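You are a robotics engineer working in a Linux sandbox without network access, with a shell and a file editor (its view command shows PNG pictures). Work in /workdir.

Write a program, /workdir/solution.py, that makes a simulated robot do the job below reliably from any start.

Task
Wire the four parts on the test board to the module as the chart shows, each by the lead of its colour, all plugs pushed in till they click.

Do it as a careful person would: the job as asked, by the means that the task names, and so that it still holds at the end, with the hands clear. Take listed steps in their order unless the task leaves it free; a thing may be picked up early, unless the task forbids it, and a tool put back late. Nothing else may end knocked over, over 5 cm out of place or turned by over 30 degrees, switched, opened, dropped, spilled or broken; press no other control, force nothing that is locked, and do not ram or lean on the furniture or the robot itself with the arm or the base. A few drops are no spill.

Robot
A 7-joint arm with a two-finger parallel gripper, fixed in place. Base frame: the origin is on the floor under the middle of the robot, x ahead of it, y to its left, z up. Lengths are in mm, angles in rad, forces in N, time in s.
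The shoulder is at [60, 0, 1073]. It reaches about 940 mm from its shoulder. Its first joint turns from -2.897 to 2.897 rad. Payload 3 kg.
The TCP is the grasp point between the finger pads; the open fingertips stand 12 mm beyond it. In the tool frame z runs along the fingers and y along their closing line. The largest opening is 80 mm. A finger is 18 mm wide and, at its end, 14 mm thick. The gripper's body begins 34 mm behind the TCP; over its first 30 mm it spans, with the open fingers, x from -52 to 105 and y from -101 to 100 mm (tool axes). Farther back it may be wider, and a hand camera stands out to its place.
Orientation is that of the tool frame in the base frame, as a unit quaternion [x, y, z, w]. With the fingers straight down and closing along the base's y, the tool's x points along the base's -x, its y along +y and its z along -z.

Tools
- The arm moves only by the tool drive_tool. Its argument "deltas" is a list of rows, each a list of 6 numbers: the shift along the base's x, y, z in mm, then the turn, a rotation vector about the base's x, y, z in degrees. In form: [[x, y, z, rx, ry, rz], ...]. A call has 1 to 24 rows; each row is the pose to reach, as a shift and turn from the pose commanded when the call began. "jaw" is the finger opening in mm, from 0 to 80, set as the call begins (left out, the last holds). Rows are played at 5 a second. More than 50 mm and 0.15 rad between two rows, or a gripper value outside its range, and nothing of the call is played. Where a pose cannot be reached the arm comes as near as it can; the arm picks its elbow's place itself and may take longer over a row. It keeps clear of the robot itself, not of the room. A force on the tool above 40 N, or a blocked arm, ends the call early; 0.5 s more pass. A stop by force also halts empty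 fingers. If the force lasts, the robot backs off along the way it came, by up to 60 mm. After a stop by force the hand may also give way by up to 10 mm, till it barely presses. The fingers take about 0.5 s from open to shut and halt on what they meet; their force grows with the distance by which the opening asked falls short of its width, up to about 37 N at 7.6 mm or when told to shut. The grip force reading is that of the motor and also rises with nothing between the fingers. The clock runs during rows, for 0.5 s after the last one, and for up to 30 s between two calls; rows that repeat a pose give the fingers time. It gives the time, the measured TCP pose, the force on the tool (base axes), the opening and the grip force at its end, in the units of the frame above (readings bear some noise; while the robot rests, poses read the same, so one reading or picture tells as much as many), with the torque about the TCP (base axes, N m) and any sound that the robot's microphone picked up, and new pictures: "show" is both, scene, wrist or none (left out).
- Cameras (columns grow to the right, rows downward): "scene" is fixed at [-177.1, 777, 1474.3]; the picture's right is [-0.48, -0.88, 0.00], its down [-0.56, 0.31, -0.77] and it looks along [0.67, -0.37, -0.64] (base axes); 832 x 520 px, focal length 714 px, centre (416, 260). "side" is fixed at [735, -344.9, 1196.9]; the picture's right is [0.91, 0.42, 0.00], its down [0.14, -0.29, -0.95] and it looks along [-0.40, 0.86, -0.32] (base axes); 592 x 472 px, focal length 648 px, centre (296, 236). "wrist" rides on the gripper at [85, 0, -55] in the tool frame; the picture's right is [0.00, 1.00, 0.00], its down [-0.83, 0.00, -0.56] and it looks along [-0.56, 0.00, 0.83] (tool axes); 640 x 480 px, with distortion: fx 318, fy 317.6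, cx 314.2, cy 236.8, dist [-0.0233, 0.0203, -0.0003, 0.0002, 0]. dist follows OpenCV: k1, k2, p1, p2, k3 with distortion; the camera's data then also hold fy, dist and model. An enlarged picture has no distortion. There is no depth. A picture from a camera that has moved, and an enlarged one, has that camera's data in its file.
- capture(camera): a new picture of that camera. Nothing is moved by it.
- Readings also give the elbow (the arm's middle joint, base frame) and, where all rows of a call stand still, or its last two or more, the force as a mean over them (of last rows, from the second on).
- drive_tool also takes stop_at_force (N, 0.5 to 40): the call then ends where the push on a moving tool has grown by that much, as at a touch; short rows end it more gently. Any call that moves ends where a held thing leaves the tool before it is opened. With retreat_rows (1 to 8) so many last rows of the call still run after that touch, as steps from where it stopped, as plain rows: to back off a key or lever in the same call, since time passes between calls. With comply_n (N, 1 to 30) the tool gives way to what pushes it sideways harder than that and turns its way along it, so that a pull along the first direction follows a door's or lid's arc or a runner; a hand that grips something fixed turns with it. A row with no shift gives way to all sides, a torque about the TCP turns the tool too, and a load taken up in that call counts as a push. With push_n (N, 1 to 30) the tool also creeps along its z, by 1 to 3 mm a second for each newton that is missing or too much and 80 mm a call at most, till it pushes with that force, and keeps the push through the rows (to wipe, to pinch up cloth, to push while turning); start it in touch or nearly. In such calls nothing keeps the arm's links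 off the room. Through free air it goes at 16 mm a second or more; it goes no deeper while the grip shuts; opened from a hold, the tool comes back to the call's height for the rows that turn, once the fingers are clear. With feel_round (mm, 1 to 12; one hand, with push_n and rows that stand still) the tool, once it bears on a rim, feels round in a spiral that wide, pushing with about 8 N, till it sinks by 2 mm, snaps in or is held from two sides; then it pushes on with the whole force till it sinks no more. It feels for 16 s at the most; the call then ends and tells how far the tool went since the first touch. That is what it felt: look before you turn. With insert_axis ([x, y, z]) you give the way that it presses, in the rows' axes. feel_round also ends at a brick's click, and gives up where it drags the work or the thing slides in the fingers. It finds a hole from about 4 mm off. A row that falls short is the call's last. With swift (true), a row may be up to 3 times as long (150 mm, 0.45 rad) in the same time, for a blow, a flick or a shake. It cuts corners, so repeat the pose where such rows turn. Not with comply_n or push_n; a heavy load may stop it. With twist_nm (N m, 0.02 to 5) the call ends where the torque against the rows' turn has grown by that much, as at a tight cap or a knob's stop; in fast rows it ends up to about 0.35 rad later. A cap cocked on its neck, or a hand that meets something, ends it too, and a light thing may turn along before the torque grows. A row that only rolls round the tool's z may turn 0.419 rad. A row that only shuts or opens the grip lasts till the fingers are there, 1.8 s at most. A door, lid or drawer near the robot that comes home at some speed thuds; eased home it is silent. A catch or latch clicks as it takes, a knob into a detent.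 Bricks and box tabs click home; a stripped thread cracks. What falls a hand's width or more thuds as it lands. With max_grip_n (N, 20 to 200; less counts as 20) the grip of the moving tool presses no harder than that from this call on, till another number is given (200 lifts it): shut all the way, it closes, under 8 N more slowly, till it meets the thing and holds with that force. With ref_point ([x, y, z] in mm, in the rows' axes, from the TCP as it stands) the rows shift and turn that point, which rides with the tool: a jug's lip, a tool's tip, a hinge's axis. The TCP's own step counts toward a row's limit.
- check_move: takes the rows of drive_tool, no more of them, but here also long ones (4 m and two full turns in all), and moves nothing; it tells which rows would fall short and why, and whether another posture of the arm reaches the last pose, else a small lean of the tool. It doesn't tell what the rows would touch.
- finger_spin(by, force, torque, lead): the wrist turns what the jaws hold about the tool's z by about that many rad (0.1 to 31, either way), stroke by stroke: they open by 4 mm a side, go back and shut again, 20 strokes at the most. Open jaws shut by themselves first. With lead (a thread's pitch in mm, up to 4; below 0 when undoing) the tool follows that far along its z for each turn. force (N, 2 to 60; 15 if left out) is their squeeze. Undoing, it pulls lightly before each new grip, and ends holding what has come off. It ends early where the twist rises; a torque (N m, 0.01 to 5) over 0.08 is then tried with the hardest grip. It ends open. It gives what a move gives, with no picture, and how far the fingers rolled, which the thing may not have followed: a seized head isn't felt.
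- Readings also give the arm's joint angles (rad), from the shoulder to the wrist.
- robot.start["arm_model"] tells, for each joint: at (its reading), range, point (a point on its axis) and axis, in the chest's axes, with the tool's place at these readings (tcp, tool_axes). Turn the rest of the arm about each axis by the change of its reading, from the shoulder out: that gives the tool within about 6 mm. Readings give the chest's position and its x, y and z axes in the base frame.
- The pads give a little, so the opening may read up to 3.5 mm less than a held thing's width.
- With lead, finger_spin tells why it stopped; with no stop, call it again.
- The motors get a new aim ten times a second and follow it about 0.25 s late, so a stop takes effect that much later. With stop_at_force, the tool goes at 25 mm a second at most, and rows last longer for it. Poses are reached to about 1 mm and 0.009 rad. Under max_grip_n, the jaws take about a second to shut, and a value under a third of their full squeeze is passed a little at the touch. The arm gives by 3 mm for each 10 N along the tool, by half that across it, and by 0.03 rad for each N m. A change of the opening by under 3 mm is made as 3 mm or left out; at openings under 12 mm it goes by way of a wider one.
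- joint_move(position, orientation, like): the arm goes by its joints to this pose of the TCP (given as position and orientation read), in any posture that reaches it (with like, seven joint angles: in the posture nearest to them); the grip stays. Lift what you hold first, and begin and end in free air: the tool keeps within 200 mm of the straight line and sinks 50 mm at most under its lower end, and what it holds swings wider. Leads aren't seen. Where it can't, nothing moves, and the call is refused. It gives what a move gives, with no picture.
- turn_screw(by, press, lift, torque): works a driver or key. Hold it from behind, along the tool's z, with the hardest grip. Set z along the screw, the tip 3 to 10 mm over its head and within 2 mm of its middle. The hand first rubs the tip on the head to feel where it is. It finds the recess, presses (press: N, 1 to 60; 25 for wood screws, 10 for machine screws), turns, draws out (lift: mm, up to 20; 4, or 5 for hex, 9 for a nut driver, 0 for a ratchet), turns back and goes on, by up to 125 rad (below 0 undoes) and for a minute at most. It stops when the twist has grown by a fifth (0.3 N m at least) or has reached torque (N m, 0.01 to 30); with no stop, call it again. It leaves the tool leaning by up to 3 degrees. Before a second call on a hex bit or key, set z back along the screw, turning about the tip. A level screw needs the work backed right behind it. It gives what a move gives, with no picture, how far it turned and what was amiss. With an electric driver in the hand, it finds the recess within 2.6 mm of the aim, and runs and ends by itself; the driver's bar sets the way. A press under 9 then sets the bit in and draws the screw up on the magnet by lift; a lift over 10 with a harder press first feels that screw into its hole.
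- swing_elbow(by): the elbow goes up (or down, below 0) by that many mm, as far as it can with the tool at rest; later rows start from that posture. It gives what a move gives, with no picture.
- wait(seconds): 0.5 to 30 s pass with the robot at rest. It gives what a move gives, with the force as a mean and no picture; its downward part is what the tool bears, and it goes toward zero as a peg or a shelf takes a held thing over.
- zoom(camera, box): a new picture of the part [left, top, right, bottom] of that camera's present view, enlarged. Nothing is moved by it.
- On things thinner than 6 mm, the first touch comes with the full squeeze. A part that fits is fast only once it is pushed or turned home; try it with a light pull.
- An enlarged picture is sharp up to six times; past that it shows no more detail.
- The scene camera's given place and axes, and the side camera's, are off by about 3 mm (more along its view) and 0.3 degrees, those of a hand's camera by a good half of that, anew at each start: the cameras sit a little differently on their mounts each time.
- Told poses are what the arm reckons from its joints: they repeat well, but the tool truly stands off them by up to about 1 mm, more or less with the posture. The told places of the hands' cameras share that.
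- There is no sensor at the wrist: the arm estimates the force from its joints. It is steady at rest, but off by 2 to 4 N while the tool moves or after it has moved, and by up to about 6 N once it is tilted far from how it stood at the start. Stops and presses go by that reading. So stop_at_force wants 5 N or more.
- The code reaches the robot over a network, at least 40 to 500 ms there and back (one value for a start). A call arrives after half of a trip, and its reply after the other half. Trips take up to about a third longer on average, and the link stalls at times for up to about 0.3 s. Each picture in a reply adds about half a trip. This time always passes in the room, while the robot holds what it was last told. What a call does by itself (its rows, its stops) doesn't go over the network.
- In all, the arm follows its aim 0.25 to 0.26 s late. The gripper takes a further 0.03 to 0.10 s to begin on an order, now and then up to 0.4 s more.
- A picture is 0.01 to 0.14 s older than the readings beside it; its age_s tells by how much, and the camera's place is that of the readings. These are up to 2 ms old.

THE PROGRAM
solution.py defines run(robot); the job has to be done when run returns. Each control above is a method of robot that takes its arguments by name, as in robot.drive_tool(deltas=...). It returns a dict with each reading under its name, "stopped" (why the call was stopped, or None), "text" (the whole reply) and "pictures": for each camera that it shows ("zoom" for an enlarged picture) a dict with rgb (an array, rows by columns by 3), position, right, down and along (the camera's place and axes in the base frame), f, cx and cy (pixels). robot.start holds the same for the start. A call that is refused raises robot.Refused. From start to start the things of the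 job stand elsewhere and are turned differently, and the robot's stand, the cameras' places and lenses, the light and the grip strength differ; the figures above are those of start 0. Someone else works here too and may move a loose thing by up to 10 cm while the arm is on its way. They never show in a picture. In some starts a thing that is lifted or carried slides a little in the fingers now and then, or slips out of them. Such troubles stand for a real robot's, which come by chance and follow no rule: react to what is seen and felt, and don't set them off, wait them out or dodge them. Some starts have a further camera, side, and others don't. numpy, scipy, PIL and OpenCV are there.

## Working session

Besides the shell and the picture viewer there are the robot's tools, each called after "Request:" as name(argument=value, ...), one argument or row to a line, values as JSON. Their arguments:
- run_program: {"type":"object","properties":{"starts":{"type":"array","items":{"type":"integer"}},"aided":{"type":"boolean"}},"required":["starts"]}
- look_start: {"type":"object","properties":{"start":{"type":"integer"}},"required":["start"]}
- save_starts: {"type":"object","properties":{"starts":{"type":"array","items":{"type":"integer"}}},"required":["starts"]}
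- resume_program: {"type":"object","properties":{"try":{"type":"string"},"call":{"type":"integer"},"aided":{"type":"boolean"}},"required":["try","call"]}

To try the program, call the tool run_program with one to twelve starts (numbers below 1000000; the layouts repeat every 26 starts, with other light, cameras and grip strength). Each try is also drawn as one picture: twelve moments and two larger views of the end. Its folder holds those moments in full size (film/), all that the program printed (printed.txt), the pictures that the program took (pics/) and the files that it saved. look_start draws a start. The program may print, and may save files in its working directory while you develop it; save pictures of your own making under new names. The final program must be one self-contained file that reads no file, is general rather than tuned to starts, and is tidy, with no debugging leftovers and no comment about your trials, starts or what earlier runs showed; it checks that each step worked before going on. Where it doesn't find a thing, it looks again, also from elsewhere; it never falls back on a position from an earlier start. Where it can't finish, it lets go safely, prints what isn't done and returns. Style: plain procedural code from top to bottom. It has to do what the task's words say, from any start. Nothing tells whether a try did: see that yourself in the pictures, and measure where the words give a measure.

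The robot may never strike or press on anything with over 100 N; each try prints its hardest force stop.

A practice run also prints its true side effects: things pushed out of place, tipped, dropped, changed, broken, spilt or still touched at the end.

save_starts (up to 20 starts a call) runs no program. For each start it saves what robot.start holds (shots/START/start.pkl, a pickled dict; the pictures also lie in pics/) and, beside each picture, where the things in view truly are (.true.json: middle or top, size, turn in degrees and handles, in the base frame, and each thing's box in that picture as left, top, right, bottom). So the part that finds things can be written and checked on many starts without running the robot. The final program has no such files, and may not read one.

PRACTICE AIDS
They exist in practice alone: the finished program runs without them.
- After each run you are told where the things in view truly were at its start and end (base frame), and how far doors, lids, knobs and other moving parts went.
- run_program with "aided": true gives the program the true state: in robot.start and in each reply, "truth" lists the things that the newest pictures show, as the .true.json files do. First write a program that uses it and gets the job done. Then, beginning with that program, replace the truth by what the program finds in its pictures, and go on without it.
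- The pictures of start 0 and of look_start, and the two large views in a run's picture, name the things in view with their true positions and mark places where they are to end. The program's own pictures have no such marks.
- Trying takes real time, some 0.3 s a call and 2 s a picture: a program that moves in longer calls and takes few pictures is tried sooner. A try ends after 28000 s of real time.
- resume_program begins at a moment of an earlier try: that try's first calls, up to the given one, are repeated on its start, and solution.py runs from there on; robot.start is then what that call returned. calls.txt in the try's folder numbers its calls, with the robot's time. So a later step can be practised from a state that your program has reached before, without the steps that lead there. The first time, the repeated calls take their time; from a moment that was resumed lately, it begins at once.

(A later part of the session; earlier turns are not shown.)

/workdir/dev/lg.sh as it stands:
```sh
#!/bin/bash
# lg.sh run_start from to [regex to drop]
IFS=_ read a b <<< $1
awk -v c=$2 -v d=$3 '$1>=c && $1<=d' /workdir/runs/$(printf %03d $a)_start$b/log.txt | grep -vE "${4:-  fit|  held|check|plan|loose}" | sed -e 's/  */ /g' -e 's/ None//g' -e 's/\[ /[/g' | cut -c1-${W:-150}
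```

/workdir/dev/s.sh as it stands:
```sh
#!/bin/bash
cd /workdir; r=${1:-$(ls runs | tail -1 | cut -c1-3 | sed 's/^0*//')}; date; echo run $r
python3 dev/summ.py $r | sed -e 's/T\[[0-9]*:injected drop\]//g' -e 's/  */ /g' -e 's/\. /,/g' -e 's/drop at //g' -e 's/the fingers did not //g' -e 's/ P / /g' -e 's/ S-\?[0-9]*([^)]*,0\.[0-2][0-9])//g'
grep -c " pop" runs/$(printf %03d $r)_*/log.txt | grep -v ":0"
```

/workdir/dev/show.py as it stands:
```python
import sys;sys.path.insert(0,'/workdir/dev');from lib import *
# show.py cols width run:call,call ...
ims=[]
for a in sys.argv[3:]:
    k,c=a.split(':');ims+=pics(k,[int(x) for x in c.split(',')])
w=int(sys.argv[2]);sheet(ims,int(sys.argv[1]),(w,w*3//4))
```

Request:
run_program(
  starts=[78,79,82,83,84,85,86,87,88,89],
)

```text
start 78: the program ran to its end; ended at 872 s after 589 calls; force stops 0; side effects: none; picture: runs/041_start78/film.png
truly, at the start (base frame, mm): red lead middle [307.0, 546.0, 744.0]; red plug middle [410.0, 511.0, 747.0], turned -122.0 degrees; red plug middle [384.0, 469.0, 747.0], turned -122.0 degrees; blue lead middle [472.0, 282.0, 744.0]; blue plug middle [377.0, 336.0, 747.0], turned 71.0 degrees; blue plug middle [363.0, 288.0, 747.0], turned 74.0 degrees; yellow lead middle [243.0, 509.0, 744.0]; yellow plug middle [317.0, 429.0, 747.0], turned -152.0 degrees; yellow plug middle [273.0, 404.0, 747.0], turned -150.0 degrees; green lead middle [532.0, 302.0, 743.0]; green plug middle [490.0, 402.0, 747.0], turned 35.0 degrees; green plug middle [449.0, 372.0, 747.0], turned 38.0 degrees
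truly, at the end (base frame, mm): red lead middle [314.0, 578.0, 761.0]; red plug middle [291.0, 722.0, 782.0], turned -43.0 degrees; red plug middle [456.0, 558.0, 782.0], turned -45.0 degrees; blue lead middle [409.0, 506.0, 776.0]; blue plug middle [516.0, 498.0, 782.0], turned -44.0 degrees; blue plug middle [362.0, 652.0, 782.0], turned -44.0 degrees; yellow lead middle [434.0, 468.0, 757.0]; yellow plug middle [426.0, 586.0, 780.0], turned -45.0 degrees; yellow plug middle [580.0, 433.0, 782.0], turned -48.0 degrees; green lead middle [515.0, 414.0, 776.0]; green plug middle [649.0, 363.0, 782.0], turned -53.0 degrees; green plug middle [486.0, 527.0, 782.0], turned 135.0 degrees; wiring chart middle [593.0, 806.0, 873.0], turned -37.0 degrees
Trying again: injected drop
Trying again: injected drop
Trying again: injected drop
Trying again: injected drop
Trying again: the plug was lost or held back on the way
Trying again: the red plug is not where it was seen
Trying again: the fingers did not get down to the plug
Trying again: the fingers did not get down to the plug
Trying again: the fingers did not get down to the plug
Trying again: the fingers did not get down to the plug
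Trying again: the fingers did not close on the plug's sides
Done: all plugs are in their sockets.

start 79: the program ran to its end; ended at 513 s after 292 calls; force stops 0; side effects: none; picture: runs/041_start79/film.png
truly, at the start (base frame, mm): red lead middle [246.0, 537.0, 744.0]; red plug middle [355.0, 537.0, 747.0], turned -104.0 degrees; red plug middle [343.0, 489.0, 747.0], turned -103.0 degrees; blue lead middle [447.0, 274.0, 743.0]; blue plug middle [356.0, 335.0, 747.0], turned 69.0 degrees; blue plug middle [338.0, 288.0, 747.0], turned 69.0 degrees; yellow lead middle [228.0, 517.0, 745.0]; yellow plug middle [295.0, 431.0, 747.0], turned -153.0 degrees; yellow plug middle [251.0, 411.0, 747.0], turned -155.0 degrees; green lead middle [574.0, 327.0, 743.0]; green plug middle [484.0, 392.0, 747.0], turned 75.0 degrees; green plug middle [471.0, 344.0, 747.0], turned 75.0 degrees
truly, at the end (base frame, mm): red lead middle [349.0, 544.0, 761.0]; red plug middle [327.0, 687.0, 782.0], turned -42.0 degrees; red plug middle [492.0, 522.0, 782.0], turned -45.0 degrees; blue lead middle [412.0, 472.0, 769.0]; blue plug middle [551.0, 463.0, 782.0], turned -45.0 degrees; blue plug middle [397.0, 617.0, 782.0], turned -44.0 degrees; yellow lead middle [511.0, 461.0, 777.0]; yellow plug middle [616.0, 398.0, 782.0], turned -46.0 degrees; yellow plug middle [462.0, 552.0, 782.0], turned -45.0 degrees; green lead middle [556.0, 351.0, 770.0]; green plug middle [687.0, 327.0, 782.0], turned -45.0 degrees; green plug middle [522.0, 492.0, 782.0], turned 135.0 degrees; wiring chart middle [737.0, 645.0, 873.0], turned -55.0 degrees
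Trying again: injected drop
Trying again: injected drop
Trying again: injected drop
Trying again: injected drop
Done: all plugs are in their sockets.

start 82: the program ran to its end; ended at 544 s after 328 calls; force stops 0; side effects: none; picture: runs/041_start82/film.png
truly, at the start (base frame, mm): red lead middle [347.0, 544.0, 744.0]; red plug middle [433.0, 477.0, 747.0], turned -141.0 degrees; red plug middle [394.0, 445.0, 747.0], turned -142.0 degrees; blue lead middle [569.0, 180.0, 743.0]; blue plug middle [492.0, 258.0, 747.0], turned 58.0 degrees; blue plug middle [465.0, 215.0, 747.0], turned 58.0 degrees; yellow lead middle [363.0, 461.0, 743.0]; yellow plug middle [445.0, 389.0, 747.0], turned -147.0 degrees; yellow plug middle [404.0, 360.0, 747.0], turned -145.0 degrees; green lead middle [603.0, 280.0, 743.0]; green plug middle [534.0, 364.0, 747.0], turned 53.0 degrees; green plug middle [504.0, 324.0, 747.0], turned 53.0 degrees
truly, at the end (base frame, mm): red lead middle [381.0, 511.0, 760.0]; red plug middle [362.0, 652.0, 782.0], turned -44.0 degrees; red plug middle [527.0, 487.0, 782.0], turned -45.0 degrees; blue lead middle [446.0, 440.0, 764.0]; blue plug middle [587.0, 427.0, 782.0], turned -46.0 degrees; blue plug middle [433.0, 581.0, 782.0], turned -44.0 degrees; yellow lead middle [511.0, 375.0, 762.0]; yellow plug middle [498.0, 516.0, 782.0], turned -43.0 degrees; yellow plug middle [652.0, 362.0, 782.0], turned -45.0 degrees; green lead middle [588.0, 313.0, 765.0]; green plug middle [723.0, 291.0, 782.0], turned -45.0 degrees; green plug middle [557.0, 457.0, 782.0], turned -44.0 degrees; wiring chart middle [714.0, 711.0, 873.0], turned -44.0 degrees
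Trying again: injected drop
Trying again: injected drop
Trying again: injected drop
Trying again: injected drop
Trying again: the fingers did not close on the plug's sides
Done: all plugs are in their sockets.

start 83: the program ran to its end; ended at 878 s after 553 calls; force stops 0; side effects: none; picture: runs/041_start83/film.png
truly, at the start (base frame, mm): red lead middle [354.0, 525.0, 743.0]; red plug middle [448.0, 469.0, 747.0], turned -135.0 degrees; red plug middle [413.0, 433.0, 747.0], turned -135.0 degrees; blue lead middle [458.0, 197.0, 743.0]; blue plug middle [417.0, 298.0, 747.0], turned 35.0 degrees; blue plug middle [376.0, 269.0, 747.0], turned 35.0 degrees; yellow lead middle [236.0, 464.0, 743.0]; yellow plug middle [334.0, 417.0, 747.0], turned -129.0 degrees; yellow plug middle [303.0, 378.0, 747.0], turned -129.0 degrees; green lead middle [563.0, 314.0, 743.0]; green plug middle [515.0, 412.0, 747.0], turned 40.0 degrees; green plug middle [476.0, 380.0, 747.0], turned 40.0 degrees
truly, at the end (base frame, mm): red lead middle [345.0, 552.0, 760.0]; red plug middle [326.0, 687.0, 782.0], turned -43.0 degrees; red plug middle [492.0, 522.0, 782.0], turned -45.0 degrees; blue lead middle [437.0, 464.0, 779.0]; blue plug middle [552.0, 462.0, 782.0], turned -43.0 degrees; blue plug middle [398.0, 616.0, 782.0], turned -42.0 degrees; yellow lead middle [472.0, 422.0, 765.0]; yellow plug middle [462.0, 552.0, 782.0], turned -45.0 degrees; yellow plug middle [616.0, 398.0, 781.0], turned -45.0 degrees; green lead middle [550.0, 373.0, 778.0]; green plug middle [522.0, 491.0, 783.0], turned -42.0 degrees; green plug middle [687.0, 327.0, 782.0], turned -45.0 degrees; wiring chart middle [694.0, 714.0, 873.0], turned -48.0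 degrees
Trying again: the fingers did not get down to the plug
Trying again: injected drop
Trying again: injected drop
Trying again: the green plug is not where it was seen
Trying again: injected drop
Trying again: injected drop
Trying again: the fingers did not close on the plug's sides
Trying again: the plug is not seen in the fingers
Trying again: the fingers did not close on the plug's sides
Done: all plugs are in their sockets.

start 84: the program ran to its end; ended at 431 s after 297 calls; force stops 0; side effects: none; picture: runs/041_start84/film.png
truly, at the start (base frame, mm): red lead middle [340.0, 558.0, 743.0]; red plug middle [431.0, 498.0, 747.0], turned -137.0 degrees; red plug middle [395.0, 464.0, 747.0], turned -137.0 degrees; blue lead middle [586.0, 167.0, 743.0]; blue plug middle [504.0, 239.0, 747.0], turned 62.0 degrees; blue plug middle [481.0, 195.0, 747.0], turned 62.0 degrees; yellow lead middle [338.0, 420.0, 743.0]; yellow plug middle [407.0, 336.0, 747.0], turned -154.0 degrees; yellow plug middle [363.0, 314.0, 747.0], turned -154.0 degrees; green lead middle [610.0, 282.0, 743.0]; green plug middle [550.0, 372.0, 747.0], turned 47.0 degrees; green plug middle [516.0, 336.0, 747.0], turned 47.0 degrees
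truly, at the end (base frame, mm): red lead middle [412.0, 521.0, 768.0]; red plug middle [363.0, 650.0, 782.0], turned -39.0 degrees; red plug middle [528.0, 486.0, 782.0], turned 136.0 degrees; blue lead middle [448.0, 439.0, 763.0]; blue plug middle [587.0, 427.0, 782.0], turned -46.0 degrees; blue plug middle [433.0, 581.0, 782.0], turned -44.0 degrees; yellow lead middle [507.0, 379.0, 766.0]; yellow plug middle [496.0, 516.0, 782.0], turned -48.0 degrees; yellow plug middle [652.0, 362.0, 782.0], turned -45.0 degrees; green lead middle [590.0, 314.0, 767.0]; green plug middle [722.0, 291.0, 782.0], turned -46.0 degrees; green plug middle [557.0, 457.0, 782.0], turned 136.0 degrees; wiring chart middle [737.0, 597.0, 873.0], turned -45.0 degrees
Trying again: injected drop
Trying again: injected drop
Trying again: injected drop
Done: all plugs are in their sockets.

start 85: the program ran to its end; ended at 411 s after 263 calls; force stops 0; side effects: none; picture: runs/041_start85/film.png
truly, at the start (base frame, mm): red lead middle [322.0, 600.0, 743.0]; red plug middle [416.0, 544.0, 747.0], turned -134.0 degrees; red plug middle [382.0, 508.0, 747.0], turned -134.0 degrees; blue lead middle [434.0, 255.0, 743.0]; blue plug middle [437.0, 364.0, 747.0], turned 11.0 degrees; blue plug middle [388.0, 355.0, 747.0], turned 11.0 degrees; yellow lead middle [267.0, 506.0, 743.0]; yellow plug middle [351.0, 437.0, 747.0], turned -143.0 degrees; yellow plug middle [312.0, 407.0, 747.0], turned -143.0 degrees; green lead middle [573.0, 388.0, 743.0]; green plug middle [514.0, 480.0, 747.0], turned 46.0 degrees; green plug middle [479.0, 444.0, 747.0], turned 46.0 degrees
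truly, at the end (base frame, mm): red lead middle [355.0, 614.0, 775.0]; red plug middle [327.0, 758.0, 782.0], turned 135.0 degrees; red plug middle [492.0, 593.0, 782.0], turned -45.0 degrees; blue lead middle [410.0, 546.0, 765.0]; blue plug middle [551.0, 533.0, 782.0], turned -45.0 degrees; blue plug middle [397.0, 687.0, 782.0], turned -45.0 degrees; yellow lead middle [475.0, 481.0, 765.0]; yellow plug middle [462.0, 622.0, 782.0], turned -45.0 degrees; yellow plug middle [617.0, 468.0, 782.0], turned -45.0 degrees; green lead middle [544.0, 419.0, 761.0]; green plug middle [687.0, 397.0, 782.0], turned -46.0 degrees; green plug middle [522.0, 563.0, 782.0], turned -44.0 degrees; wiring chart middle [743.0, 738.0, 873.0], turned -51.0 degrees
Trying again: injected drop
Trying again: injected drop
Trying again: injected drop
Trying again: injected drop
Done: all plugs are in their sockets.

start 86: the program ran to its end; ended at 468 s after 306 calls; force stops 0; side effects: none; picture: runs/041_start86/film.png
truly, at the start (base frame, mm): red lead middle [313.0, 557.0, 744.0]; red plug middle [420.0, 536.0, 747.0], turned -116.0 degrees; red plug middle [400.0, 490.0, 747.0], turned -114.0 degrees; blue lead middle [523.0, 266.0, 743.0]; blue plug middle [460.0, 355.0, 747.0], turned 48.0 degrees; blue plug middle [427.0, 318.0, 747.0], turned 48.0 degrees; yellow lead middle [290.0, 567.0, 745.0]; yellow plug middle [345.0, 472.0, 747.0], turned -158.0 degrees; yellow plug middle [298.0, 460.0, 747.0], turned -161.0 degrees; green lead middle [613.0, 341.0, 743.0]; green plug middle [562.0, 438.0, 747.0], turned 41.0 degrees; green plug middle [524.0, 405.0, 747.0], turned 41.0 degrees
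truly, at the end (base frame, mm): red lead middle [461.0, 543.0, 777.0]; red plug middle [398.0, 686.0, 782.0], turned -42.0 degrees; red plug middle [563.0, 521.0, 782.0], turned -44.0 degrees; blue lead middle [482.0, 473.0, 770.0]; blue plug middle [622.0, 462.0, 782.0], turned -45.0 degrees; blue plug middle [468.0, 617.0, 782.0], turned -45.0 degrees; yellow lead middle [564.0, 447.0, 777.0]; yellow plug middle [533.0, 551.0, 782.0], turned -44.0 degrees; yellow plug middle [687.0, 397.0, 782.0], turned -46.0 degrees; green lead middle [630.0, 350.0, 768.0]; green plug middle [758.0, 327.0, 782.0], turned -46.0 degrees; green plug middle [592.0, 492.0, 782.0], turned 135.0 degrees; wiring chart middle [805.0, 653.0, 873.0], turned -55.0 degrees
Trying again: injected drop
Trying again: injected drop
Trying again: injected drop
Trying again: the fingers did not close on the plug's sides
Trying again: injected drop
Done: all plugs are in their sockets.

start 87: the program ran to its end; ended at 424 s after 255 calls; force stops 0; side effects: none; picture: runs/041_start87/film.png
truly, at the start (base frame, mm): red lead middle [252.0, 575.0, 743.0]; red plug middle [355.0, 539.0, 747.0], turned -122.0 degrees; red plug middle [328.0, 497.0, 747.0], turned -122.0 degrees; blue lead middle [507.0, 301.0, 743.0]; blue plug middle [405.0, 338.0, 747.0], turned 83.0 degrees; blue plug middle [399.0, 288.0, 747.0], turned 83.0 degrees; yellow lead middle [247.0, 461.0, 743.0]; yellow plug middle [351.0, 427.0, 747.0], turned -121.0 degrees; yellow plug middle [325.0, 384.0, 747.0], turned -121.0 degrees; green lead middle [483.0, 417.0, 743.0]; green plug middle [419.0, 505.0, 747.0], turned 49.0 degrees; green plug middle [387.0, 467.0, 747.0], turned 49.0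 degrees
truly, at the end (base frame, mm): red lead middle [313.0, 580.0, 758.0]; red plug middle [291.0, 723.0, 782.0], turned -44.0 degrees; red plug middle [456.0, 557.0, 781.0], turned -45.0 degrees; blue lead middle [376.0, 509.0, 766.0]; blue plug middle [516.0, 498.0, 782.0], turned -45.0 degrees; blue plug middle [362.0, 652.0, 782.0], turned -45.0 degrees; yellow lead middle [441.0, 447.0, 762.0]; yellow plug middle [427.0, 587.0, 782.0], turned -45.0 degrees; yellow plug middle [581.0, 433.0, 782.0], turned -45.0 degrees; green lead middle [536.0, 390.0, 764.0]; green plug middle [652.0, 362.0, 782.0], turned -45.0 degrees; green plug middle [486.0, 528.0, 782.0], turned 135.0 degrees; wiring chart middle [707.0, 715.0, 873.0], turned -42.0 degrees
Trying again: injected drop
Trying again: injected drop
Trying again: the hand does not reach that far
Trying again: injected drop
Trying again: injected drop
Done: all plugs are in their sockets.

start 88: the program ran to its end; ended at 584 s after 312 calls; force stops 0; side effects: none; picture: runs/041_start88/film.png
truly, at the start (base frame, mm): red lead middle [281.0, 497.0, 743.0]; red plug middle [385.0, 463.0, 747.0], turned -121.0 degrees; red plug middle [359.0, 420.0, 747.0], turned -121.0 degrees; blue lead middle [457.0, 121.0, 743.0]; blue plug middle [427.0, 226.0, 747.0], turned 29.0 degrees; blue plug middle [383.0, 202.0, 747.0], turned 29.0 degrees; yellow lead middle [190.0, 437.0, 743.0]; yellow plug middle [297.0, 418.0, 747.0], turned -113.0 degrees; yellow plug middle [278.0, 372.0, 747.0], turned -113.0 degrees; green lead middle [503.0, 293.0, 743.0]; green plug middle [445.0, 385.0, 747.0], turned 46.0 degrees; green plug middle [410.0, 349.0, 747.0], turned 46.0 degrees
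truly, at the end (base frame, mm): red lead middle [348.0, 474.0, 761.0]; red plug middle [326.0, 617.0, 782.0], turned -45.0 degrees; red plug middle [492.0, 451.0, 782.0], turned -45.0 degrees; blue lead middle [412.0, 404.0, 766.0]; blue plug middle [551.0, 392.0, 782.0], turned -45.0 degrees; blue plug middle [397.0, 546.0, 782.0], turned -45.0 degrees; yellow lead middle [475.0, 341.0, 762.0]; yellow plug middle [462.0, 481.0, 782.0], turned -44.0 degrees; yellow plug middle [616.0, 327.0, 782.0], turned -45.0 degrees; green lead middle [559.0, 293.0, 771.0]; green plug middle [687.0, 256.0, 782.0], turned 135.0 degrees; green plug middle [522.0, 422.0, 782.0], turned 135.0 degrees; wiring chart middle [597.0, 679.0, 873.0], turned -40.0 degrees
Trying again: injected drop
Trying again: injected drop
Trying again: injected drop
Trying again: injected drop
Done: all plugs are in their sockets.

start 89: the program ran to its end; ended at 411 s after 273 calls; force stops 0; side effects: none; picture: runs/041_start89/film.png
truly, at the start (base frame, mm): red lead middle [342.0, 618.0, 743.0]; red plug middle [428.0, 551.0, 747.0], turned -141.0 degrees; red plug middle [389.0, 520.0, 747.0], turned -142.0 degrees; blue lead middle [498.0, 365.0, 743.0]; blue plug middle [406.0, 424.0, 747.0], turned 71.0 degrees; blue plug middle [390.0, 377.0, 747.0], turned 71.0 degrees; yellow lead middle [281.0, 554.0, 743.0]; yellow plug middle [365.0, 484.0, 747.0], turned -143.0 degrees; yellow plug middle [325.0, 454.0, 747.0], turned -143.0 degrees; green lead middle [580.0, 410.0, 743.0]; green plug middle [494.0, 483.0, 747.0], turned 74.0 degrees; green plug middle [480.0, 435.0, 747.0], turned 74.0 degrees
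truly, at the end (base frame, mm): red lead middle [360.0, 649.0, 763.0]; red plug middle [326.0, 758.0, 782.0], turned -45.0 degrees; red plug middle [492.0, 593.0, 782.0], turned -45.0 degrees; blue lead middle [410.0, 547.0, 764.0]; blue plug middle [551.0, 533.0, 782.0], turned -45.0 degrees; blue plug middle [397.0, 687.0, 782.0], turned -45.0 degrees; yellow lead middle [475.0, 482.0, 762.0]; yellow plug middle [462.0, 622.0, 782.0], turned -45.0 degrees; yellow plug middle [616.0, 468.0, 782.0], turned -45.0 degrees; green lead middle [540.0, 426.0, 762.0]; green plug middle [685.0, 398.0, 782.0], turned -50.0 degrees; green plug middle [522.0, 563.0, 782.0], turned -44.0 degrees; wiring chart middle [670.0, 762.0, 873.0], turned -46.0 degrees
Trying again: injected drop
Trying again: injected drop
Trying again: injected drop
Trying again: injected drop
Done: all plugs are in their sockets.
```

```bash
cd /workdir && dev/s.sh 41 2>&1 | cut -c1-900; for s in 78 84 89; do echo == $s; grep " socket -\?[0-9]" runs/041_start$s/log.txt | tail -9 | cut -c1-120; done
```

```text
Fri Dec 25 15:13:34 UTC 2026
run 41
78: | 20 r [-48,255,60,-0.] | 34 r(-24,255,17,28,-3,0) | 54 r [-73,20,75,-20.] | 68 r NUDGE | 79 r NUDGE | 92 r NUDGE | 108 r NUDGE | 119 r NUDGE | 130 r NUDGE | 141 g [ -70,-210,75,27.] | 156 g(-24,-168,18,46,-2,0) [ -46,-217,81,21.] | 171 g(-11,-188,19,37,0,-1) | 191 g(-155,-106,8,96,0,89) ROLL | 212 y | 232 y | 252 b | 273 b | 295 r(-79,-2,9,-55,13,0) back 46.00 T[304:the plug was lost or held back on the] LAY | 337 b(-43,-39,41,-16,7,-1) | 358 g T[378:the red plug is not where it was seen] | 393 r c31 T[400:get down to the p] | 415 r T[426:get down to the p] | 441 r T[446:get down to the p] | 457 r(-80,29,7,-41,12,-80) NUDGE | 469 r T[476:get down to the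 p] | 483 r T[491:close on the plug] | 498 r NUDGE | 510 r(-92,57,9,-52,4,-12) c287 S-255(-0.8,-8.3,0.67) S-155(-0.2,-2.6,0.81) S63(-1.4,0.6,0.72) S63(-1.2,-0.7,0.65) S63(-1.3,-1.4,0.65) S63(-1.1,2.0,0.55) | 554 b S-255(-1.2,-7.8,0.69
79: | 20 r [-90,172,75,-41.] | 34 r [-51,255,66,-0.] | 48 r(-31,274,18,3,0,0) | 68 r [-44,21,50,-0.] | 82 r(-27,19,18,-48,0,0) | 102 g | 123 g | 146 y [-92,72,75,55.] | 162 y(-155,85,10,105,0,-54) LAY | 179 y(-178,75,10,78,0,-54) LAY | 196 y | 218 y(-204,77,11,128,21,0) | 239 b | 261 b S255(-0.0,2.6,0.85)
82: | 20 r [-75,172,75,-48.] | 35 r [-69,144,75,-52.] | 50 r c72 | 70 r [-58,226,75,-0.] | 84 r(-25,217,19,50,0,0) | 104 g [ -43,-255,53,0.] | 119 g(-41,-228,20,-39,-19,-72) ROLL T[126:close on the plug] | 133 g | 154 g(-62,-211,9,-89,0,-32) NUDGE | 165 g(-65,-187,11,-95,0,-53) LAY | 182 g(-121,-200,10,-113,0,-54) LAY | 198 g(-120,-229,11,-116,1,-47) LAY | 217 g(-119,-238,10,-125,0,-47) | 237 y | 257 y | 277 b | 297 b
83: | 20 g T[24:get down to the p] | 31 g [ -50,-255,68,0.] | 46 g(-14,-225,21,-63,0,-16) NUDGE | 57 g(0,-205,23,-37,0,-20) NUDGE | 70 g [-43,-21,51,1.] | 84 g(-31,-20,18,42,0,0) | 104 g(-8,-189,19,-51,0,-8) NUDGE T[115:the green plug is not where it was se] | 131 g(-10,-148,23,-78,18,-2) NUDGE | 142 r [-66,177,75,-30.] | 157 r(-87,76,9,-42,1,22) [-67,209,75,-12.] | 172 r | 192 r(-39,151,20,74,-1,21) NUDGE | 203 r(-76,151,11,92,0,47) LAY | 219 r(-141,188,9,127,-1,46) T[225:close on the plug] | 232 r(-144,186,10,128,0,49) LAY | 248 r(-142,216,9,131,-1,34) | 268 y | 288 y | 308 b | 328 b | 351 g(-12,-20,42,0,1,0) T[358:the plug is not seen in the fingers] LAY S-63(0.7,0.5,0.52) S155(0.1,2.9,0.84) | 390 g(-23,-100,22,-44,0,-19) NUDGE | 403 g(-37,-147,21,-85,0,-17) NUDGE | 414 g(-30,-131,21,-81,0,-18) NUDGE | 426 g(-50,-141,9,-96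,0,-32) NUDGE | 437 g(-49,-117,10,-90,0,-31) NUDGE | 448 g(-53,
84: | 20 r [-44,255,53,0.] | 34 r(-13,207,24,5,-20,89) LAY | 49 r | 69 r(-152,209,8,109,0,90) ROLL | 90 g | 110 g | 131 b | 152 b | 174 y [-55,63,75,-0.] | 188 y(-62,44,10,-51,15,0) c73 back 20.50 | 209 y [ -55,-155,75,-0.] | 223 y(-41,-144,19,-43,3,0) S21(-2.4,3.4,0.76) S21(-2.3,4.2,0.83) S21(-2.3,4.4,0.47) S21(-2.2,5.5,0.66) S21(-2.0,2.6,0.56) S21(-2.0,2.9,0.55) S63(-0.8,-4.1,0.43) S63(-0.8,-4.2,0.43) S63(-0.7,-4.2,0.69) S255(0.1,5.6,0.84) | 265 r(-16,19,43,3,4,0) back 15.00 S63(-0.6,-3.1,0.50) S255(0.1,5.6,0.84)
85: | 20 g [ -67,-188,75,35.] | 35 g(-18,-99,18,55,0,0) NUDGE | 46 g | 66 g(-22,-99,20,-19,1,0) [ -52,-256,68,-0.] | 80 g(-24,-226,18,-55,0,1) | 100 r [-79,159,75,-43.] | 114 r | 134 r(-155,47,8,-102,0,-89) ROLL | 155 b | 175 b [-163,30,75,63.] | 189 b | 210 y | 230 y ELBOW260
86: | 20 g | 41 g | 61 r [-43,255,51,-0.] | 75 r(-26,255,17,-11,-3,-1) | 95 r [-62,28,74,-5.] | 109 r(-24,34,19,-45,0,0) | 130 y | 153 y [-113,-51,75,65.] | 170 y(-91,-17,10,156,0,-28) T[178:close on the plug] | 186 y(-87,-13,10,159,0,-43) LAY | 205 y(-138,-34,7,126,0,-12) [ -47,-155,58,0.] | 220 y(-47,-97,15,84,-1,39) LAY | 235 y(-147,-77,11,58,-12,-19) | 255 b | 275 b S255(-0.0,3.6,0.84)
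87: | 20 g | 40 g | 61 r [-75,191,74,-30.] | 75 r(-27,150,18,-41,0,0) [-51,228,79,-12.] ELBOW87 T[88:the hand does not reach that far] | 95 r(4,203,19,-19,0,0) | 115 r [-80,37,75,-23.] | 129 r | 149 y [-73,56,75,-11.] | 163 y c44 | 183 y | 203 b | 224 b S21(-1.1,0.0,0.74)
88: | 20 r [-74,179,75,-41.] | 36 r | 57 r(-139,94,7,-93,0,89) ROLL | 78 g [ -65,-207,75,18.] | 93 g(-52,-188,9,-64,0,72) NUDGE | 104 g(-54,-166,10,-52,-3,63) NUDGE | 115 g(-54,-124,14,-29,-12,48) | 135 g(-153,-3,9,98,0,-76) ROLL [-54,-21,75,-0.] | 150 g(-104,-25,8,80,0,89) ROLL [-50,-21,67,0.] | 165 g(-27,-33,21,54,-2,-89) LAY | 181 g(-137,-56,8,84,1,89) ROLL a LAY | 199 g(-111,-78,10,64,0,38) | 219 y | 239 y | 260 b | 281 b
89: | 20 r | 41 r | 62 g [ -58,-236,75,12.] | 77 g(-25,-131,23,26,-14,89) LAY | 92 g(-148,-97,8,93,1,-89) ROLL c75 [-46,-21,67,0.] | 108 g(-54,-56,13,-5,-8,0) | 128 g(-87,-80,15,-48,37,0) | 149 y | 170 y [-138,-56,75,-48.] | 185 y(-127,-71,10,-61,-6,12) [ -76,-134,75,-15.] | 200 y | 220 b | 240 b S-255(-0.5,-5.1,0.84) ELBOW270
runs/041_start78/log.txt:2
runs/041_start83/log.txt:2
runs/041_start84/log.txt:1
== 78
576 859.2 socket -63.00 [ 0.2 -0.   0.   0.6 -0.   0. ] 0.70
578 860.8 socket -21.00 [ 0.  -0.5 -0.1  0.2 -0.   0.3] 0.85
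580 862.4 socket 21.00 [ 0.   0.1 -0.  -0.   0.  -0.1] 0.85
582 864.0 socket 63.00 [-1.4 -0.2 -0.3  0.5  0.2  0.8] 0.80
582 864.0 socket 63.00 [-1.6 -0.3 -0.2  0.9  0.1  0.2] 0.73
582 864.0 socket 63.00 [-0.9  1.1 -0.  -8.6 -0.  -0.8] 0.13
584 865.4 socket 63.00 [-0.8  0.2 -0.1 -0.7 -0.3 -1.1] 0.66
586 866.9 socket 155.00 [ 0.3 -0.5 -0.   0.7  0.   0.2] 0.85
588 868.8 socket 255.00 [-0.  -0.5 -0.1  1.9 -0.  -0.1] 0.85
== 84
259 384.2 socket 255.00 [ 0.1 -1.6 -0.   5.6  0.  -0.5] 0.84
282 416.7 socket -255.00 [ 0.4  0.3 -0.1 -1.2  0.   0.2] 0.85
284 418.5 socket -155.00 [ 0.1  0.1 -0.  -0.1 -0.  -0.3] 0.85
286 420.2 socket -63.00 [ 0.2  0.2  0.1 -0.8 -0.   0.3] 0.70
288 421.7 socket -21.00 [ 0.3 -0.3  0.   0.8 -0.   0.3] 0.84
290 423.2 socket 21.00 [ 0.3 -0.4  0.1  0.6 -0.  -0.4] 0.70
292 424.6 socket 63.00 [-0.6  1.1  0.1 -3.1 -0.  -0.3] 0.50
294 426.3 socket 155.00 [ 0.8 -0.4 -0.1  1.3  0.1  0.1] 0.85
296 428.2 socket 255.00 [ 0.1 -1.7  0.   5.6 -0.  -0.4] 0.84
== 89
256 392.8 socket -255.00 [-0.5  1.5  0.  -5.1  0.1  0.5] 0.84
258 395.3 socket -155.00 [ 0.2  0.1 -0.1 -0.3  0.   0.3] 0.74
260 397.0 socket -63.00 [ 0.4  0.3  0.2 -0.  -0.   0.2] 0.72
262 398.5 socket -21.00 [ 0.4 -0.4  0.1  1.1 -0.1  0.2] 0.84
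264 400.0 socket 21.00 [ 0.4  0.2  0.1 -0.1  0.   0.1] 0.68
266 401.4 socket 63.00 [ 0.6  0.   0.1  0.2 -0.1  0.3] 0.71
268 403.1 socket 155.00 [ 0.9  0.2  0.   0.1 -0.   0.1] 0.85
272 406.8 socket 255.00 [ 0.5  0.5 -0.1  0.2  0.  -0.1] 0.85
```

View /workdir/runs/041_start78/film.png

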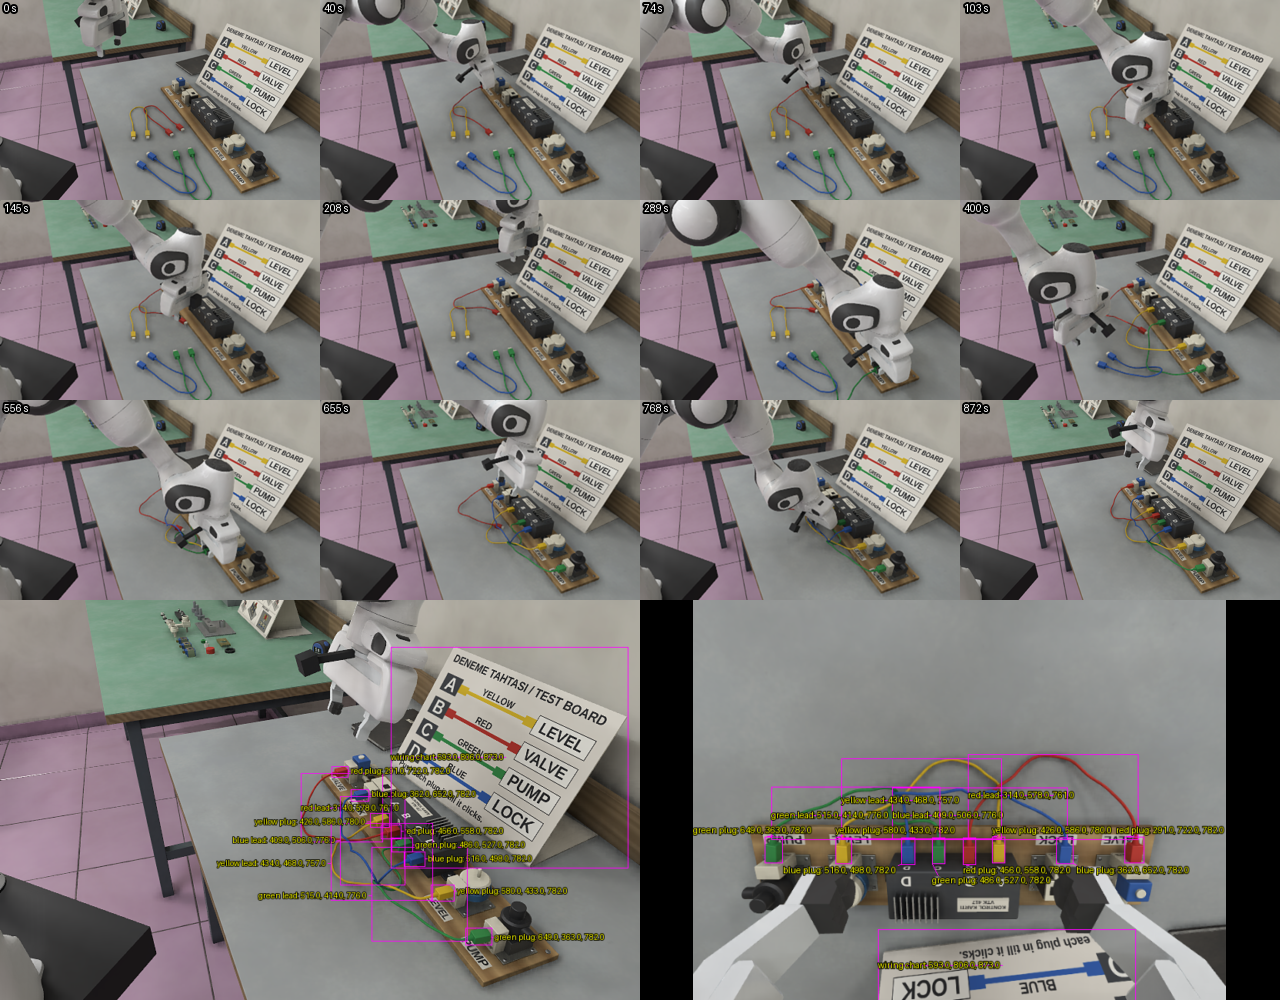

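```bash
cd /workdir && W=150 dev/lg.sh 41_78 60 140 'check|  fit|plan|  held|loose' | head -70; python3 dev/show.py 3 420 41_78:66,67,78,91,107,129
```

```text
 60 94.7 play 9 {} -> [-73.3 20.2 74.9 -20.1 -7.5 0.1] F [1.1 0.9 0.5] gap 15.10 
 60 94.7 EV drop at [-73. 20. 75. -20.]
 61 96.2 play 3 {'jaw': 24.0} -> [-73.3 20.2 74.8 -19.6 -7.5 0.1] F [1.5 0.9 0.6] gap 24.10 
 61 96.2 TROUBLE injected drop
 62 97.4 play 3 {} -> [-72.9 20.5 104.8 -19.6 -7.5 0.1] F [0.4 0.8 -0.5] gap 24.10 
 63 99.5 play 7 {'jaw': 80.0} -> [-120.2 -0.2 300.5 0. 19.9 0. ] F [-0.3 0.1 1.7] gap 79.60 
 65 103.2 play 11 {'jaw': 60.0} -> [-83. -58.3 106.5 -67.4 0.1 -0.1] F [-1.2 0.1 -0.8] gap 59.50 
 67 105.0 play 4 {'jaw': 60.0} -> [-54. 16.1 96.7 -67.2 0.1 -0.1] F [0.2 0.5 -0.9] gap 59.50 
 68 105.0 plug red [-52.4 12.6 7.1 -69. -0.2 -1. ] for 21.00
 69 105.0 EV nudge 128.57 [-66.2 -23.4 13.7 -9. 0. 0. ] [-61.5 6.2 13.7 -9. 0. 0. ]
 70 110.3 play 11 {'jaw': 0.0} -> [-66.1 -23.2 38.9 -9.3 -0.1 -0. ] F [-0.6 -1. -0.5] gap 0.00 
 71 112.5 play 8 {'stop_at_force': 9} -> [-65.9 -23.1 14. -9.3 -0.1 -0. ] F [-0.7 1.1 -0.4] gap 0.00 
 72 115.0 play 9 {'stop_at_force': 9} -> [-62.5 5.9 14.3 -9.3 0. -0.1] F [-3.9 -2.3 -0.3] gap 0.00 
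 73 116.3 play 3 {} -> [-62.5 6.4 54. -9.3 -0.1 -0. ] F [-0.1 0.1 -0.3] gap 0.00 
 74 118.7 play 9 {'jaw': 80.0} -> [-119.7 0.3 300.6 -0.2 20. -0.1] F [-0.4 0.4 -0.5] gap 80.00 
 76 122.6 play 12 {'jaw': 60.0} -> [15.2 -4.9 256.7 -74.9 0.2 -0.1] F [-1.1 0.2 0. ] gap 60.00 
 78 124.7 play 6 {'jaw': 60.0} -> [-53.5 36.6 96.6 -74.8 0.1 -0. ] F [-1.2 -1.2 1.5] gap 60.00 
 79 124.7 plug red [-51.7 34.1 7. -71.7 -0.5 -1.9] for 21.00
 80 124.7 EV nudge 146.22 [-67.1 -1.2 13.7 -11.7 0. 0. ] [-61. 28.2 13.7 -11.7 0. 0. ]
 81 130.3 play 12 {'jaw': 0.0} -> [-66.2 -1.2 38.7 -11.7 0. -0.1] F [-0.9 -0.8 -0.5] gap 0.00 
 82 132.6 play 8 {'stop_at_force': 9} -> [-66.7 -1.2 14.1 -11.7 0. -0.1] F [0.5 -0.2 -0.2] gap 0.00 
 83 135.2 play 9 {'stop_at_force': 9} -> [-63.5 26.9 13.9 -11.5 0.2 -0.2] F [-1.9 1.3 0.5] gap 0.00 stopped in row 9: the force on the tool changed by
 84 136.2 play 2 {} -> [-62.5 26.5 14.1 -11.5 0.3 -0.3] F [-7.6 -1.1 2.5] gap 0.00 
 85 137.3 play 2 {} -> [-62.7 26. 14.1 -11.5 0.3 -0.2] F [-4.5 0.9 1. ] gap 0.00 
 86 138.5 play 3 {} -> [-62.5 25.7 53.5 -11.5 0.2 -0.2] F [0.7 1.6 0.9] gap 0.00 
 87 141.0 play 9 {'jaw': 80.0} -> [-119.2 -0.5 300.3 -0.2 19.9 -0.3] F [-1.3 0.1 -0.4] gap 80.00 
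 89 144.6 play 11 {'jaw': 60.0} -> [-82. -18.6 106.5 -67.2 0.2 0.2] F [-0.4 -0.5 1. ] gap 60.00 
 91 146.3 play 4 {'jaw': 60.0} -> [-53.2 56.2 96.9 -67.7 -0.2 -0.2] F [1.1 0.1 0.1] gap 60.00 
 92 146.3 plug red [-51.7 52.3 7.2 -71.2 -0.1 -0.6] for 21.00
 93 146.3 EV nudge 145.81 [-66.8 16.9 13.7 -11.2 0. 0. ] [-61. 46.3 13.7 -11.2 0. 0. ]
 94 151.3 play 11 {'jaw': 0.0} -> [-66.6 16.9 38.7 -11. 0.1 -0.2] F [-0.5 0.2 0.9] gap 0.00 
 95 153.6 play 8 {'stop_at_force': 9} -> [-66.5 16.9 13.9 -11. 0.1 -0.2] F [-0.8 0. 0.4] gap 0.00 
 96 155.9 play 9 {'stop_at_force': 9} -> [-62.2 39.3 14.5 -11. -0.1 -0.1] F [-1.4 1. 0.2] gap 0.00 stopped in row 8: the force on the tool changed by 
 97 157.0 play 2 {} -> [-62. 41.1 13.9 -11. 0.1 -0.2] F [-1.6 -0.4 -0.3] gap 0.00 
 98 158.0 play 2 {} -> [-61.9 42.8 13.6 -11. 0.1 -0.2] F [-2.5 -1.3 -0.1] gap 0.00 
 99 159.2 play 2 {} -> [-61.8 44.9 13.8 -10.9 0.2 -0.2] F [-3.5 -1.8 -0.5] gap 0.00 
100 160.3 play 2 {} -> [-61.8 45. 13.8 -10.9 0.2 -0.2] F [-3.7 -1.8 -0.1] gap 0.00 
101 161.6 play 3 {} -> [-61.2 44.8 54. -11. 0.3 -0. ] F [-0.7 0.4 0. ] gap 0.00 
102 164.1 play 9 {'jaw': 80.0} -> [-119.7 0.7 300.2 -0.1 19.9 0. ] F [-0.6 0.9 -0.3] gap 80.00 
103 165.5 POSTURE [0.8 0.3 0.2 1.7 0. 1.5 0.2] -> [1.122, 0.325, -0.222, 1.676, 0.112, 1.496, 0.089] [-119.7 0.8 300.1 -0.1 20. 0.1]
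105 169.2 play 11 {'jaw': 60.0} -> [18.6 42.5 257.3 -67.5 0.1 0.1] F [-0.7 2.4 -0.1] gap 59.80 
107 171.3 play 6 {'jaw': 60.0} -> [-54. 74.5 97. -67.4 0. 0.1] F [-3.5 0.5 -0.2] gap 59.80 
108 171.3 plug red [-52.7 72.4 6.9 -67.9 -1.2 -2.5] for 21.00
109 171.3 EV nudge 133.59 [-65.8 36.2 13.7 -7.9 0. 0. ] [-61.7 65.9 13.7 -7.9 0. 0. ]
110 176.4 play 11 {'jaw': 0.0} -> [-65.9 35.8 38.6 -8. -0.3 0. ] F [-0.7 0.1 1.4] gap 0.00 
111 178.7 play 8 {'stop_at_force': 9} -> [-66.1 35.8 13.7 -8.1 -0.2 -0.1] F [0.4 0.4 0.4] gap 0.00 
112 181.2 play 9 {'stop_at_force': 9} -> [-62.2 65.4 14. -8. -0.3 0. ] F [-2.3 -0.1 -0.6] gap 0.00 
113 182.4 play 3 {} -> [-61.9 64.9 53.6 -8.2 -0.3 0. ] F [0. 0.3 -0.9] gap 0.00 
114 184.9 play 9 {'jaw': 80.0} -> [-120.5 0. 300.1 0.1 19.9 0.2] F [-1.4 0.3 1.9] gap 80.00 
116 188.6 play 11 {'jaw': 60.0} -> [-81.7 19.6 107.2 -67.4 -0. -0.2] F [-1.1 0.1 -1.6] gap 60.00 
118 190.3 play 4 {'jaw': 60.0} -> [-52.6 94.9 97. -67.4 0. -0.4] F [-0.3 1. 0.9] gap 60.00 
119 190.3 plug red [-52.5 92.2 7. -68.8 -0.3 -0.7] for 21.00
120 190.3 EV nudge 136.18 [-66.2 56.2 13.7 -8.8 0. 0. ] [-61.6 85.8 13.7 -8.8 0. 0. ]
121 195.5 play 11 {'jaw': 0.0} -> [-66.1 56.5 38.6 -9. 0. -0.1] F [-0.7 0.6 0.5] gap 0.00 
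122 197.8 play 8 {'stop_at_force': 9} -> [-66.1 56.3 13.7 -9. 0. -0.1] F [-0.5 0.5 0.1] gap 0.00 
123 200.3 play 9 {'stop_at_force': 9} -> [-62.2 85.2 13.8 -9. -0. -0.3] F [-3.5 -1.2 1.9] gap 0.00 
124 201.5 play 3 {} -> [-62.2 85.6 53.5 -9. 0. -0.1] F [-2.2 1.8 -1.1] gap 0.00 
125 204.0 play 9 {'jaw': 80.0} -> [-120.2 -0.2 300.1 0.3 20. 0.3] F [-0.1 1. 1.6] gap 80.00 
127 207.7 play 11 {'jaw': 60.0} -> [20.4 82. 256.7 -67.4 0.1 -0.2] F [-0.4 0.1 0. ] gap 60.00 
129 210.1 play 7 {'jaw': 60.0} -> [-52.7 113.8 87.5 -67.3 -0.1 0. ] F [-0.7 -0.3 0.5] gap 60.00 
130 210.1 plug red [-53.1 111.9 7.3 -67.6 -0. -0.8] for 21.00
131 210.1 EV nudge 130.71 [-58.7 70.3 13.7 -7.6 0. 0. ] [-54.7 100. 13.7 -7.6 0. 0. ]
132 215.2 play 11 {'jaw': 0.0} -> [-58.2 70.4 38.9 -7.9 0.1 -0.1] F [-0.6 0.8 0.3] gap 0.00 
133 217.5 play 8 {'stop_at_force': 9} -> [-58.4 70.2 13.9 -7.9 0.1 -0.1] F [-0.8 -0.4 0.4] gap 0.00 
134 219.9 play 9 {'stop_at_force': 9} -> [-54.9 99.6 13.7 -7.9 0.1 -0.1] F [0.4 0.1 1.9] gap 0.00 
135 221.0 play 2 {} -> [-54.3 99.7 54.1 -7.9 0.1 -0.1] F [-0.1 1.1 1.6] gap 0.00 
136 223.5 play 9 {'jaw': 80.0} -> [-120.2 0.5 300.7 0.1 19.9 0.3] F [-2. 1.1 -0.7] gap 80.00 
138 227.6 play 13 {'jaw': 60.0} -> [-146.7 -49.6 106.5 82.5 0.1 -0.1] F [0.1 -0.1 0.6] gap 60.00 
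140 229.5 play 5 {'jaw': 60.0} -> [-100.1 -114.7 67. 82.4 0.1 -0.1] F [-0. -0.7 0.3] gap 60.00 
```

View /workdir/view/m.png

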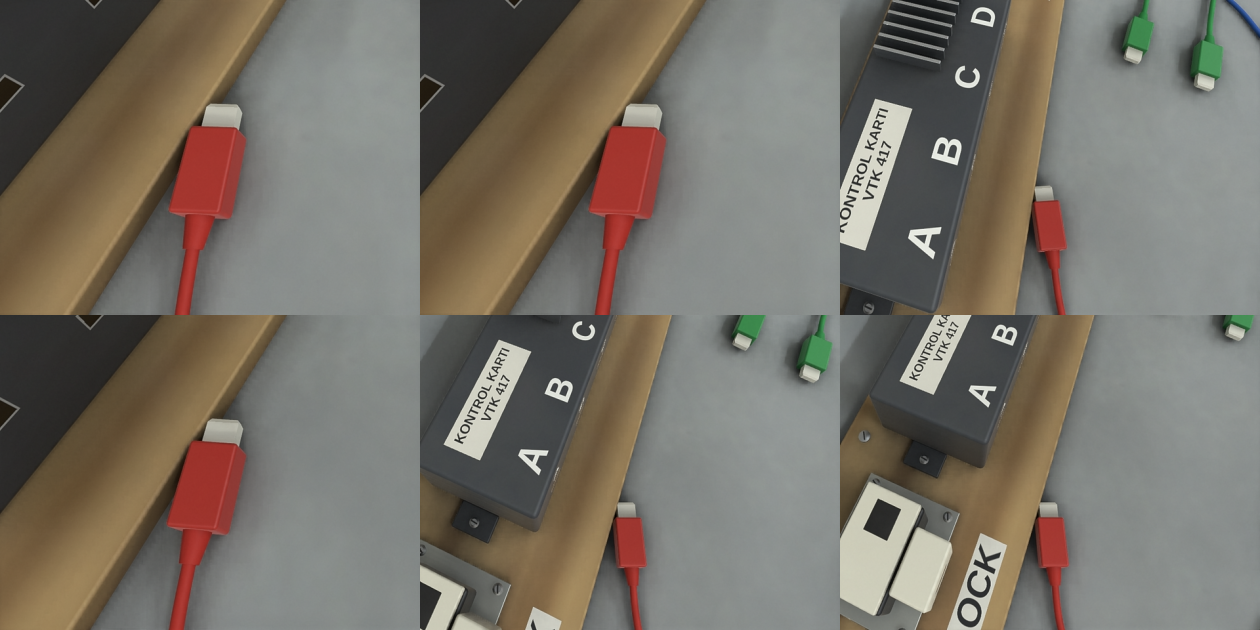

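```bash
cd /workdir && cat dev/mkres.py dev/res.py dev/e13.py; ls dev
```

```text
# mkres.py 11_9:36:255,21 ...  -> dev/res.py with resume(robot) that restores state for resumed practice runs
import sys;sys.path.insert(0,'/workdir/dev');from lib import *
exec(source(),globals())
T={}
for a in sys.argv[1:]:
    k,c,seated=(a.split(':')+[''])[:3];start,rec,L,view_at=setup(k,globals())
    r=rec[int(c)-1][2];assert 'position' in r,(a,rec[int(c)-1][0])
    T[round(r['time_s'],1)]=dict(frame=state.frame.tolist(),shift=state.camera_shift.tolist(),gains=state.gains.tolist(),seated=[float(y) for y in seated.split(',') if y],
      lens={n:np.asarray(getattr(state.lens,n)).tolist() for n in('axes','eye','focal','centre','dist')})
open('/workdir/dev/res.py','w').write('RES=%r\n'%T+'''
WIRING={"yellow":(63.,-155.),"red":(21.,255.),"green":(-21.,-255.),"blue":(-63.,155.)}
def resume(robot):
    R=RES[min(RES,key=lambda t:abs(t-robot.start["time_s"]))]
    init_state(robot)
    state.frame,state.camera_shift,state.gains,state.seated=np.array(R["frame"]),np.array(R["shift"]),np.array(R["gains"]),set(R["seated"])
    state.lens=SimpleNamespace(image=np.zeros((480,640,3)),**{k:np.array(v) for k,v in R["lens"].items()})
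    note("sockets",state.frame);note("camera shift",state.camera_shift)
''')
RES={140.4: {'frame': [586.1, 515.9, 740.2, 45.0, 0.0, 0.0], 'shift': [0.3, 0.4, 1.3], 'gains': [1.0481191873550415, 1.0018140077590942, 0.9544528722763062], 'seated': [255.0, 21.0], 'lens': {'axes': [[2.9930923011608507e-05, 0.9999998883490657, -0.000471599402007272], [0.826517092099545, 0.00024073036842635833, 0.5629115725548748], [0.5629116232335698, -0.00040663342932380155, -0.8265169926128572]], 'eye': [-85.4, -0.39999999999997726, 55.100000000000136], 'focal': [318.0, 317.6], 'centre': [313.7, 236.3], 'dist': [-0.0233, 0.0203, -0.0003, 0.0002, 0.0]}}, 48.1: {'frame': [586.1, 515.9, 740.2, 45.0, 0.0, 0.0], 'shift': [0.3, 0.4, 1.3], 'gains': [1.0481191873550415, 1.0018140077590942, 0.9544528722763062], 'seated': [], 'lens': {'axes': [[2.9930923011608507e-05, 0.9999998883490657, -0.000471599402007272], [0.826517092099545, 0.00024073036842635833, 0.5629115725548748], [0.5629116232335698, -0.00040663342932380155, -0.8265169926128572]], 'eye': [-85.4, -0.39999999999997726, 55.100000000000136], 'focal': [318.0, 317.6], 'centre': [313.7, 236.3], 'dist': [-0.0233, 0.0203, -0.0003, 0.0002, 0.0]}}, 138.3: {'frame': [586.1, 515.4, 740.3, 45.0, 0.0, 0.0], 'shift': [0.2, -0.5, -1.1], 'gains': [0.991506814956665, 0.9944772720336914, 1.0143215656280518], 'seated': [255.0, 21.0, -21.0, -255.0], 'lens': {'axes': [[-0.0004363532677113525, 0.9999998883416646, 0.00018141798334549627], [0.8278422447785976, 0.0002594632993258366, 0.5609609170332007], [0.56096080732593, 0.00039496259978151444, -0.8278422655607688]], 'eye': [-84.89999999999998, -0.5, 55.0], 'focal': [318.0, 317.6], 'centre': [313.7, 236.3], 'dist': [-0.0233, 0.0203, -0.0003, 0.0002, 0.0]}}, 256.7: {'frame': [550.7, 550.7, 740.4, 45.1, 0.0, 0.0], 'shift':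 [-2.5, -1.1, 2.6], 'gains': [0.9710806608200073, 0.9911236763000488, 1.0402973890304565], 'seated': [255.0, -21.0, -255.0], 'lens': {'axes': [[-0.00034521787492914735, 0.999999918563704, 0.00020903876631327075], [0.8265952612539784, 0.00016770912295764677, 0.5627968069793193], [0.5627967260895231, 0.00036707797137457534, -0.8265952518353084]], 'eye': [-84.80000000000001, 0.30000000000001137, 54.799999999999955], 'focal': [318.0, 317.6], 'centre': [313.7, 236.3], 'dist': [-0.0233, 0.0203, -0.0003, 0.0002, 0.0]}}}

WIRING={"yellow":(63.,-155.),"red":(21.,255.),"green":(-21.,-255.),"blue":(-63.,155.)}
def resume(robot):
    R=RES[min(RES,key=lambda t:abs(t-robot.start["time_s"]))]
    init_state(robot)
    state.frame,state.camera_shift,state.gains,state.seated=np.array(R["frame"]),np.array(R["shift"]),np.array(R["gains"]),set(R["seated"])
    state.lens=SimpleNamespace(image=np.zeros((480,640,3)),**{k:np.array(v) for k,v in R["lens"].items()})
    note("sockets",state.frame);note("camera shift",state.camera_shift)
MOST_ROUNDS = 4
def run(robot):
    resume(robot)
    try:
        wire(WIRING)
    except Trouble as t:
        print(t)
base.py
boards.json
build.py
coarse.py
e1.py
e10.py
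e11.py
e12.py
e13.py
e14.py
e2.py
e3.py
e4.py
geo.py
inhand.py
lg.sh
lib.py
m1.py
mkres.py
mont.py
res.py
s.sh
show.py
summ.py
t1.py
t10.py
t11.py
t12.py
t13.py
t14.py
t15.py
t16.py
t17.py
t18.py
t19.py
t2.py
t3.py
t4.py
t5.py
t6.py
t7.py
t8.py
t9.py
tab.py
```

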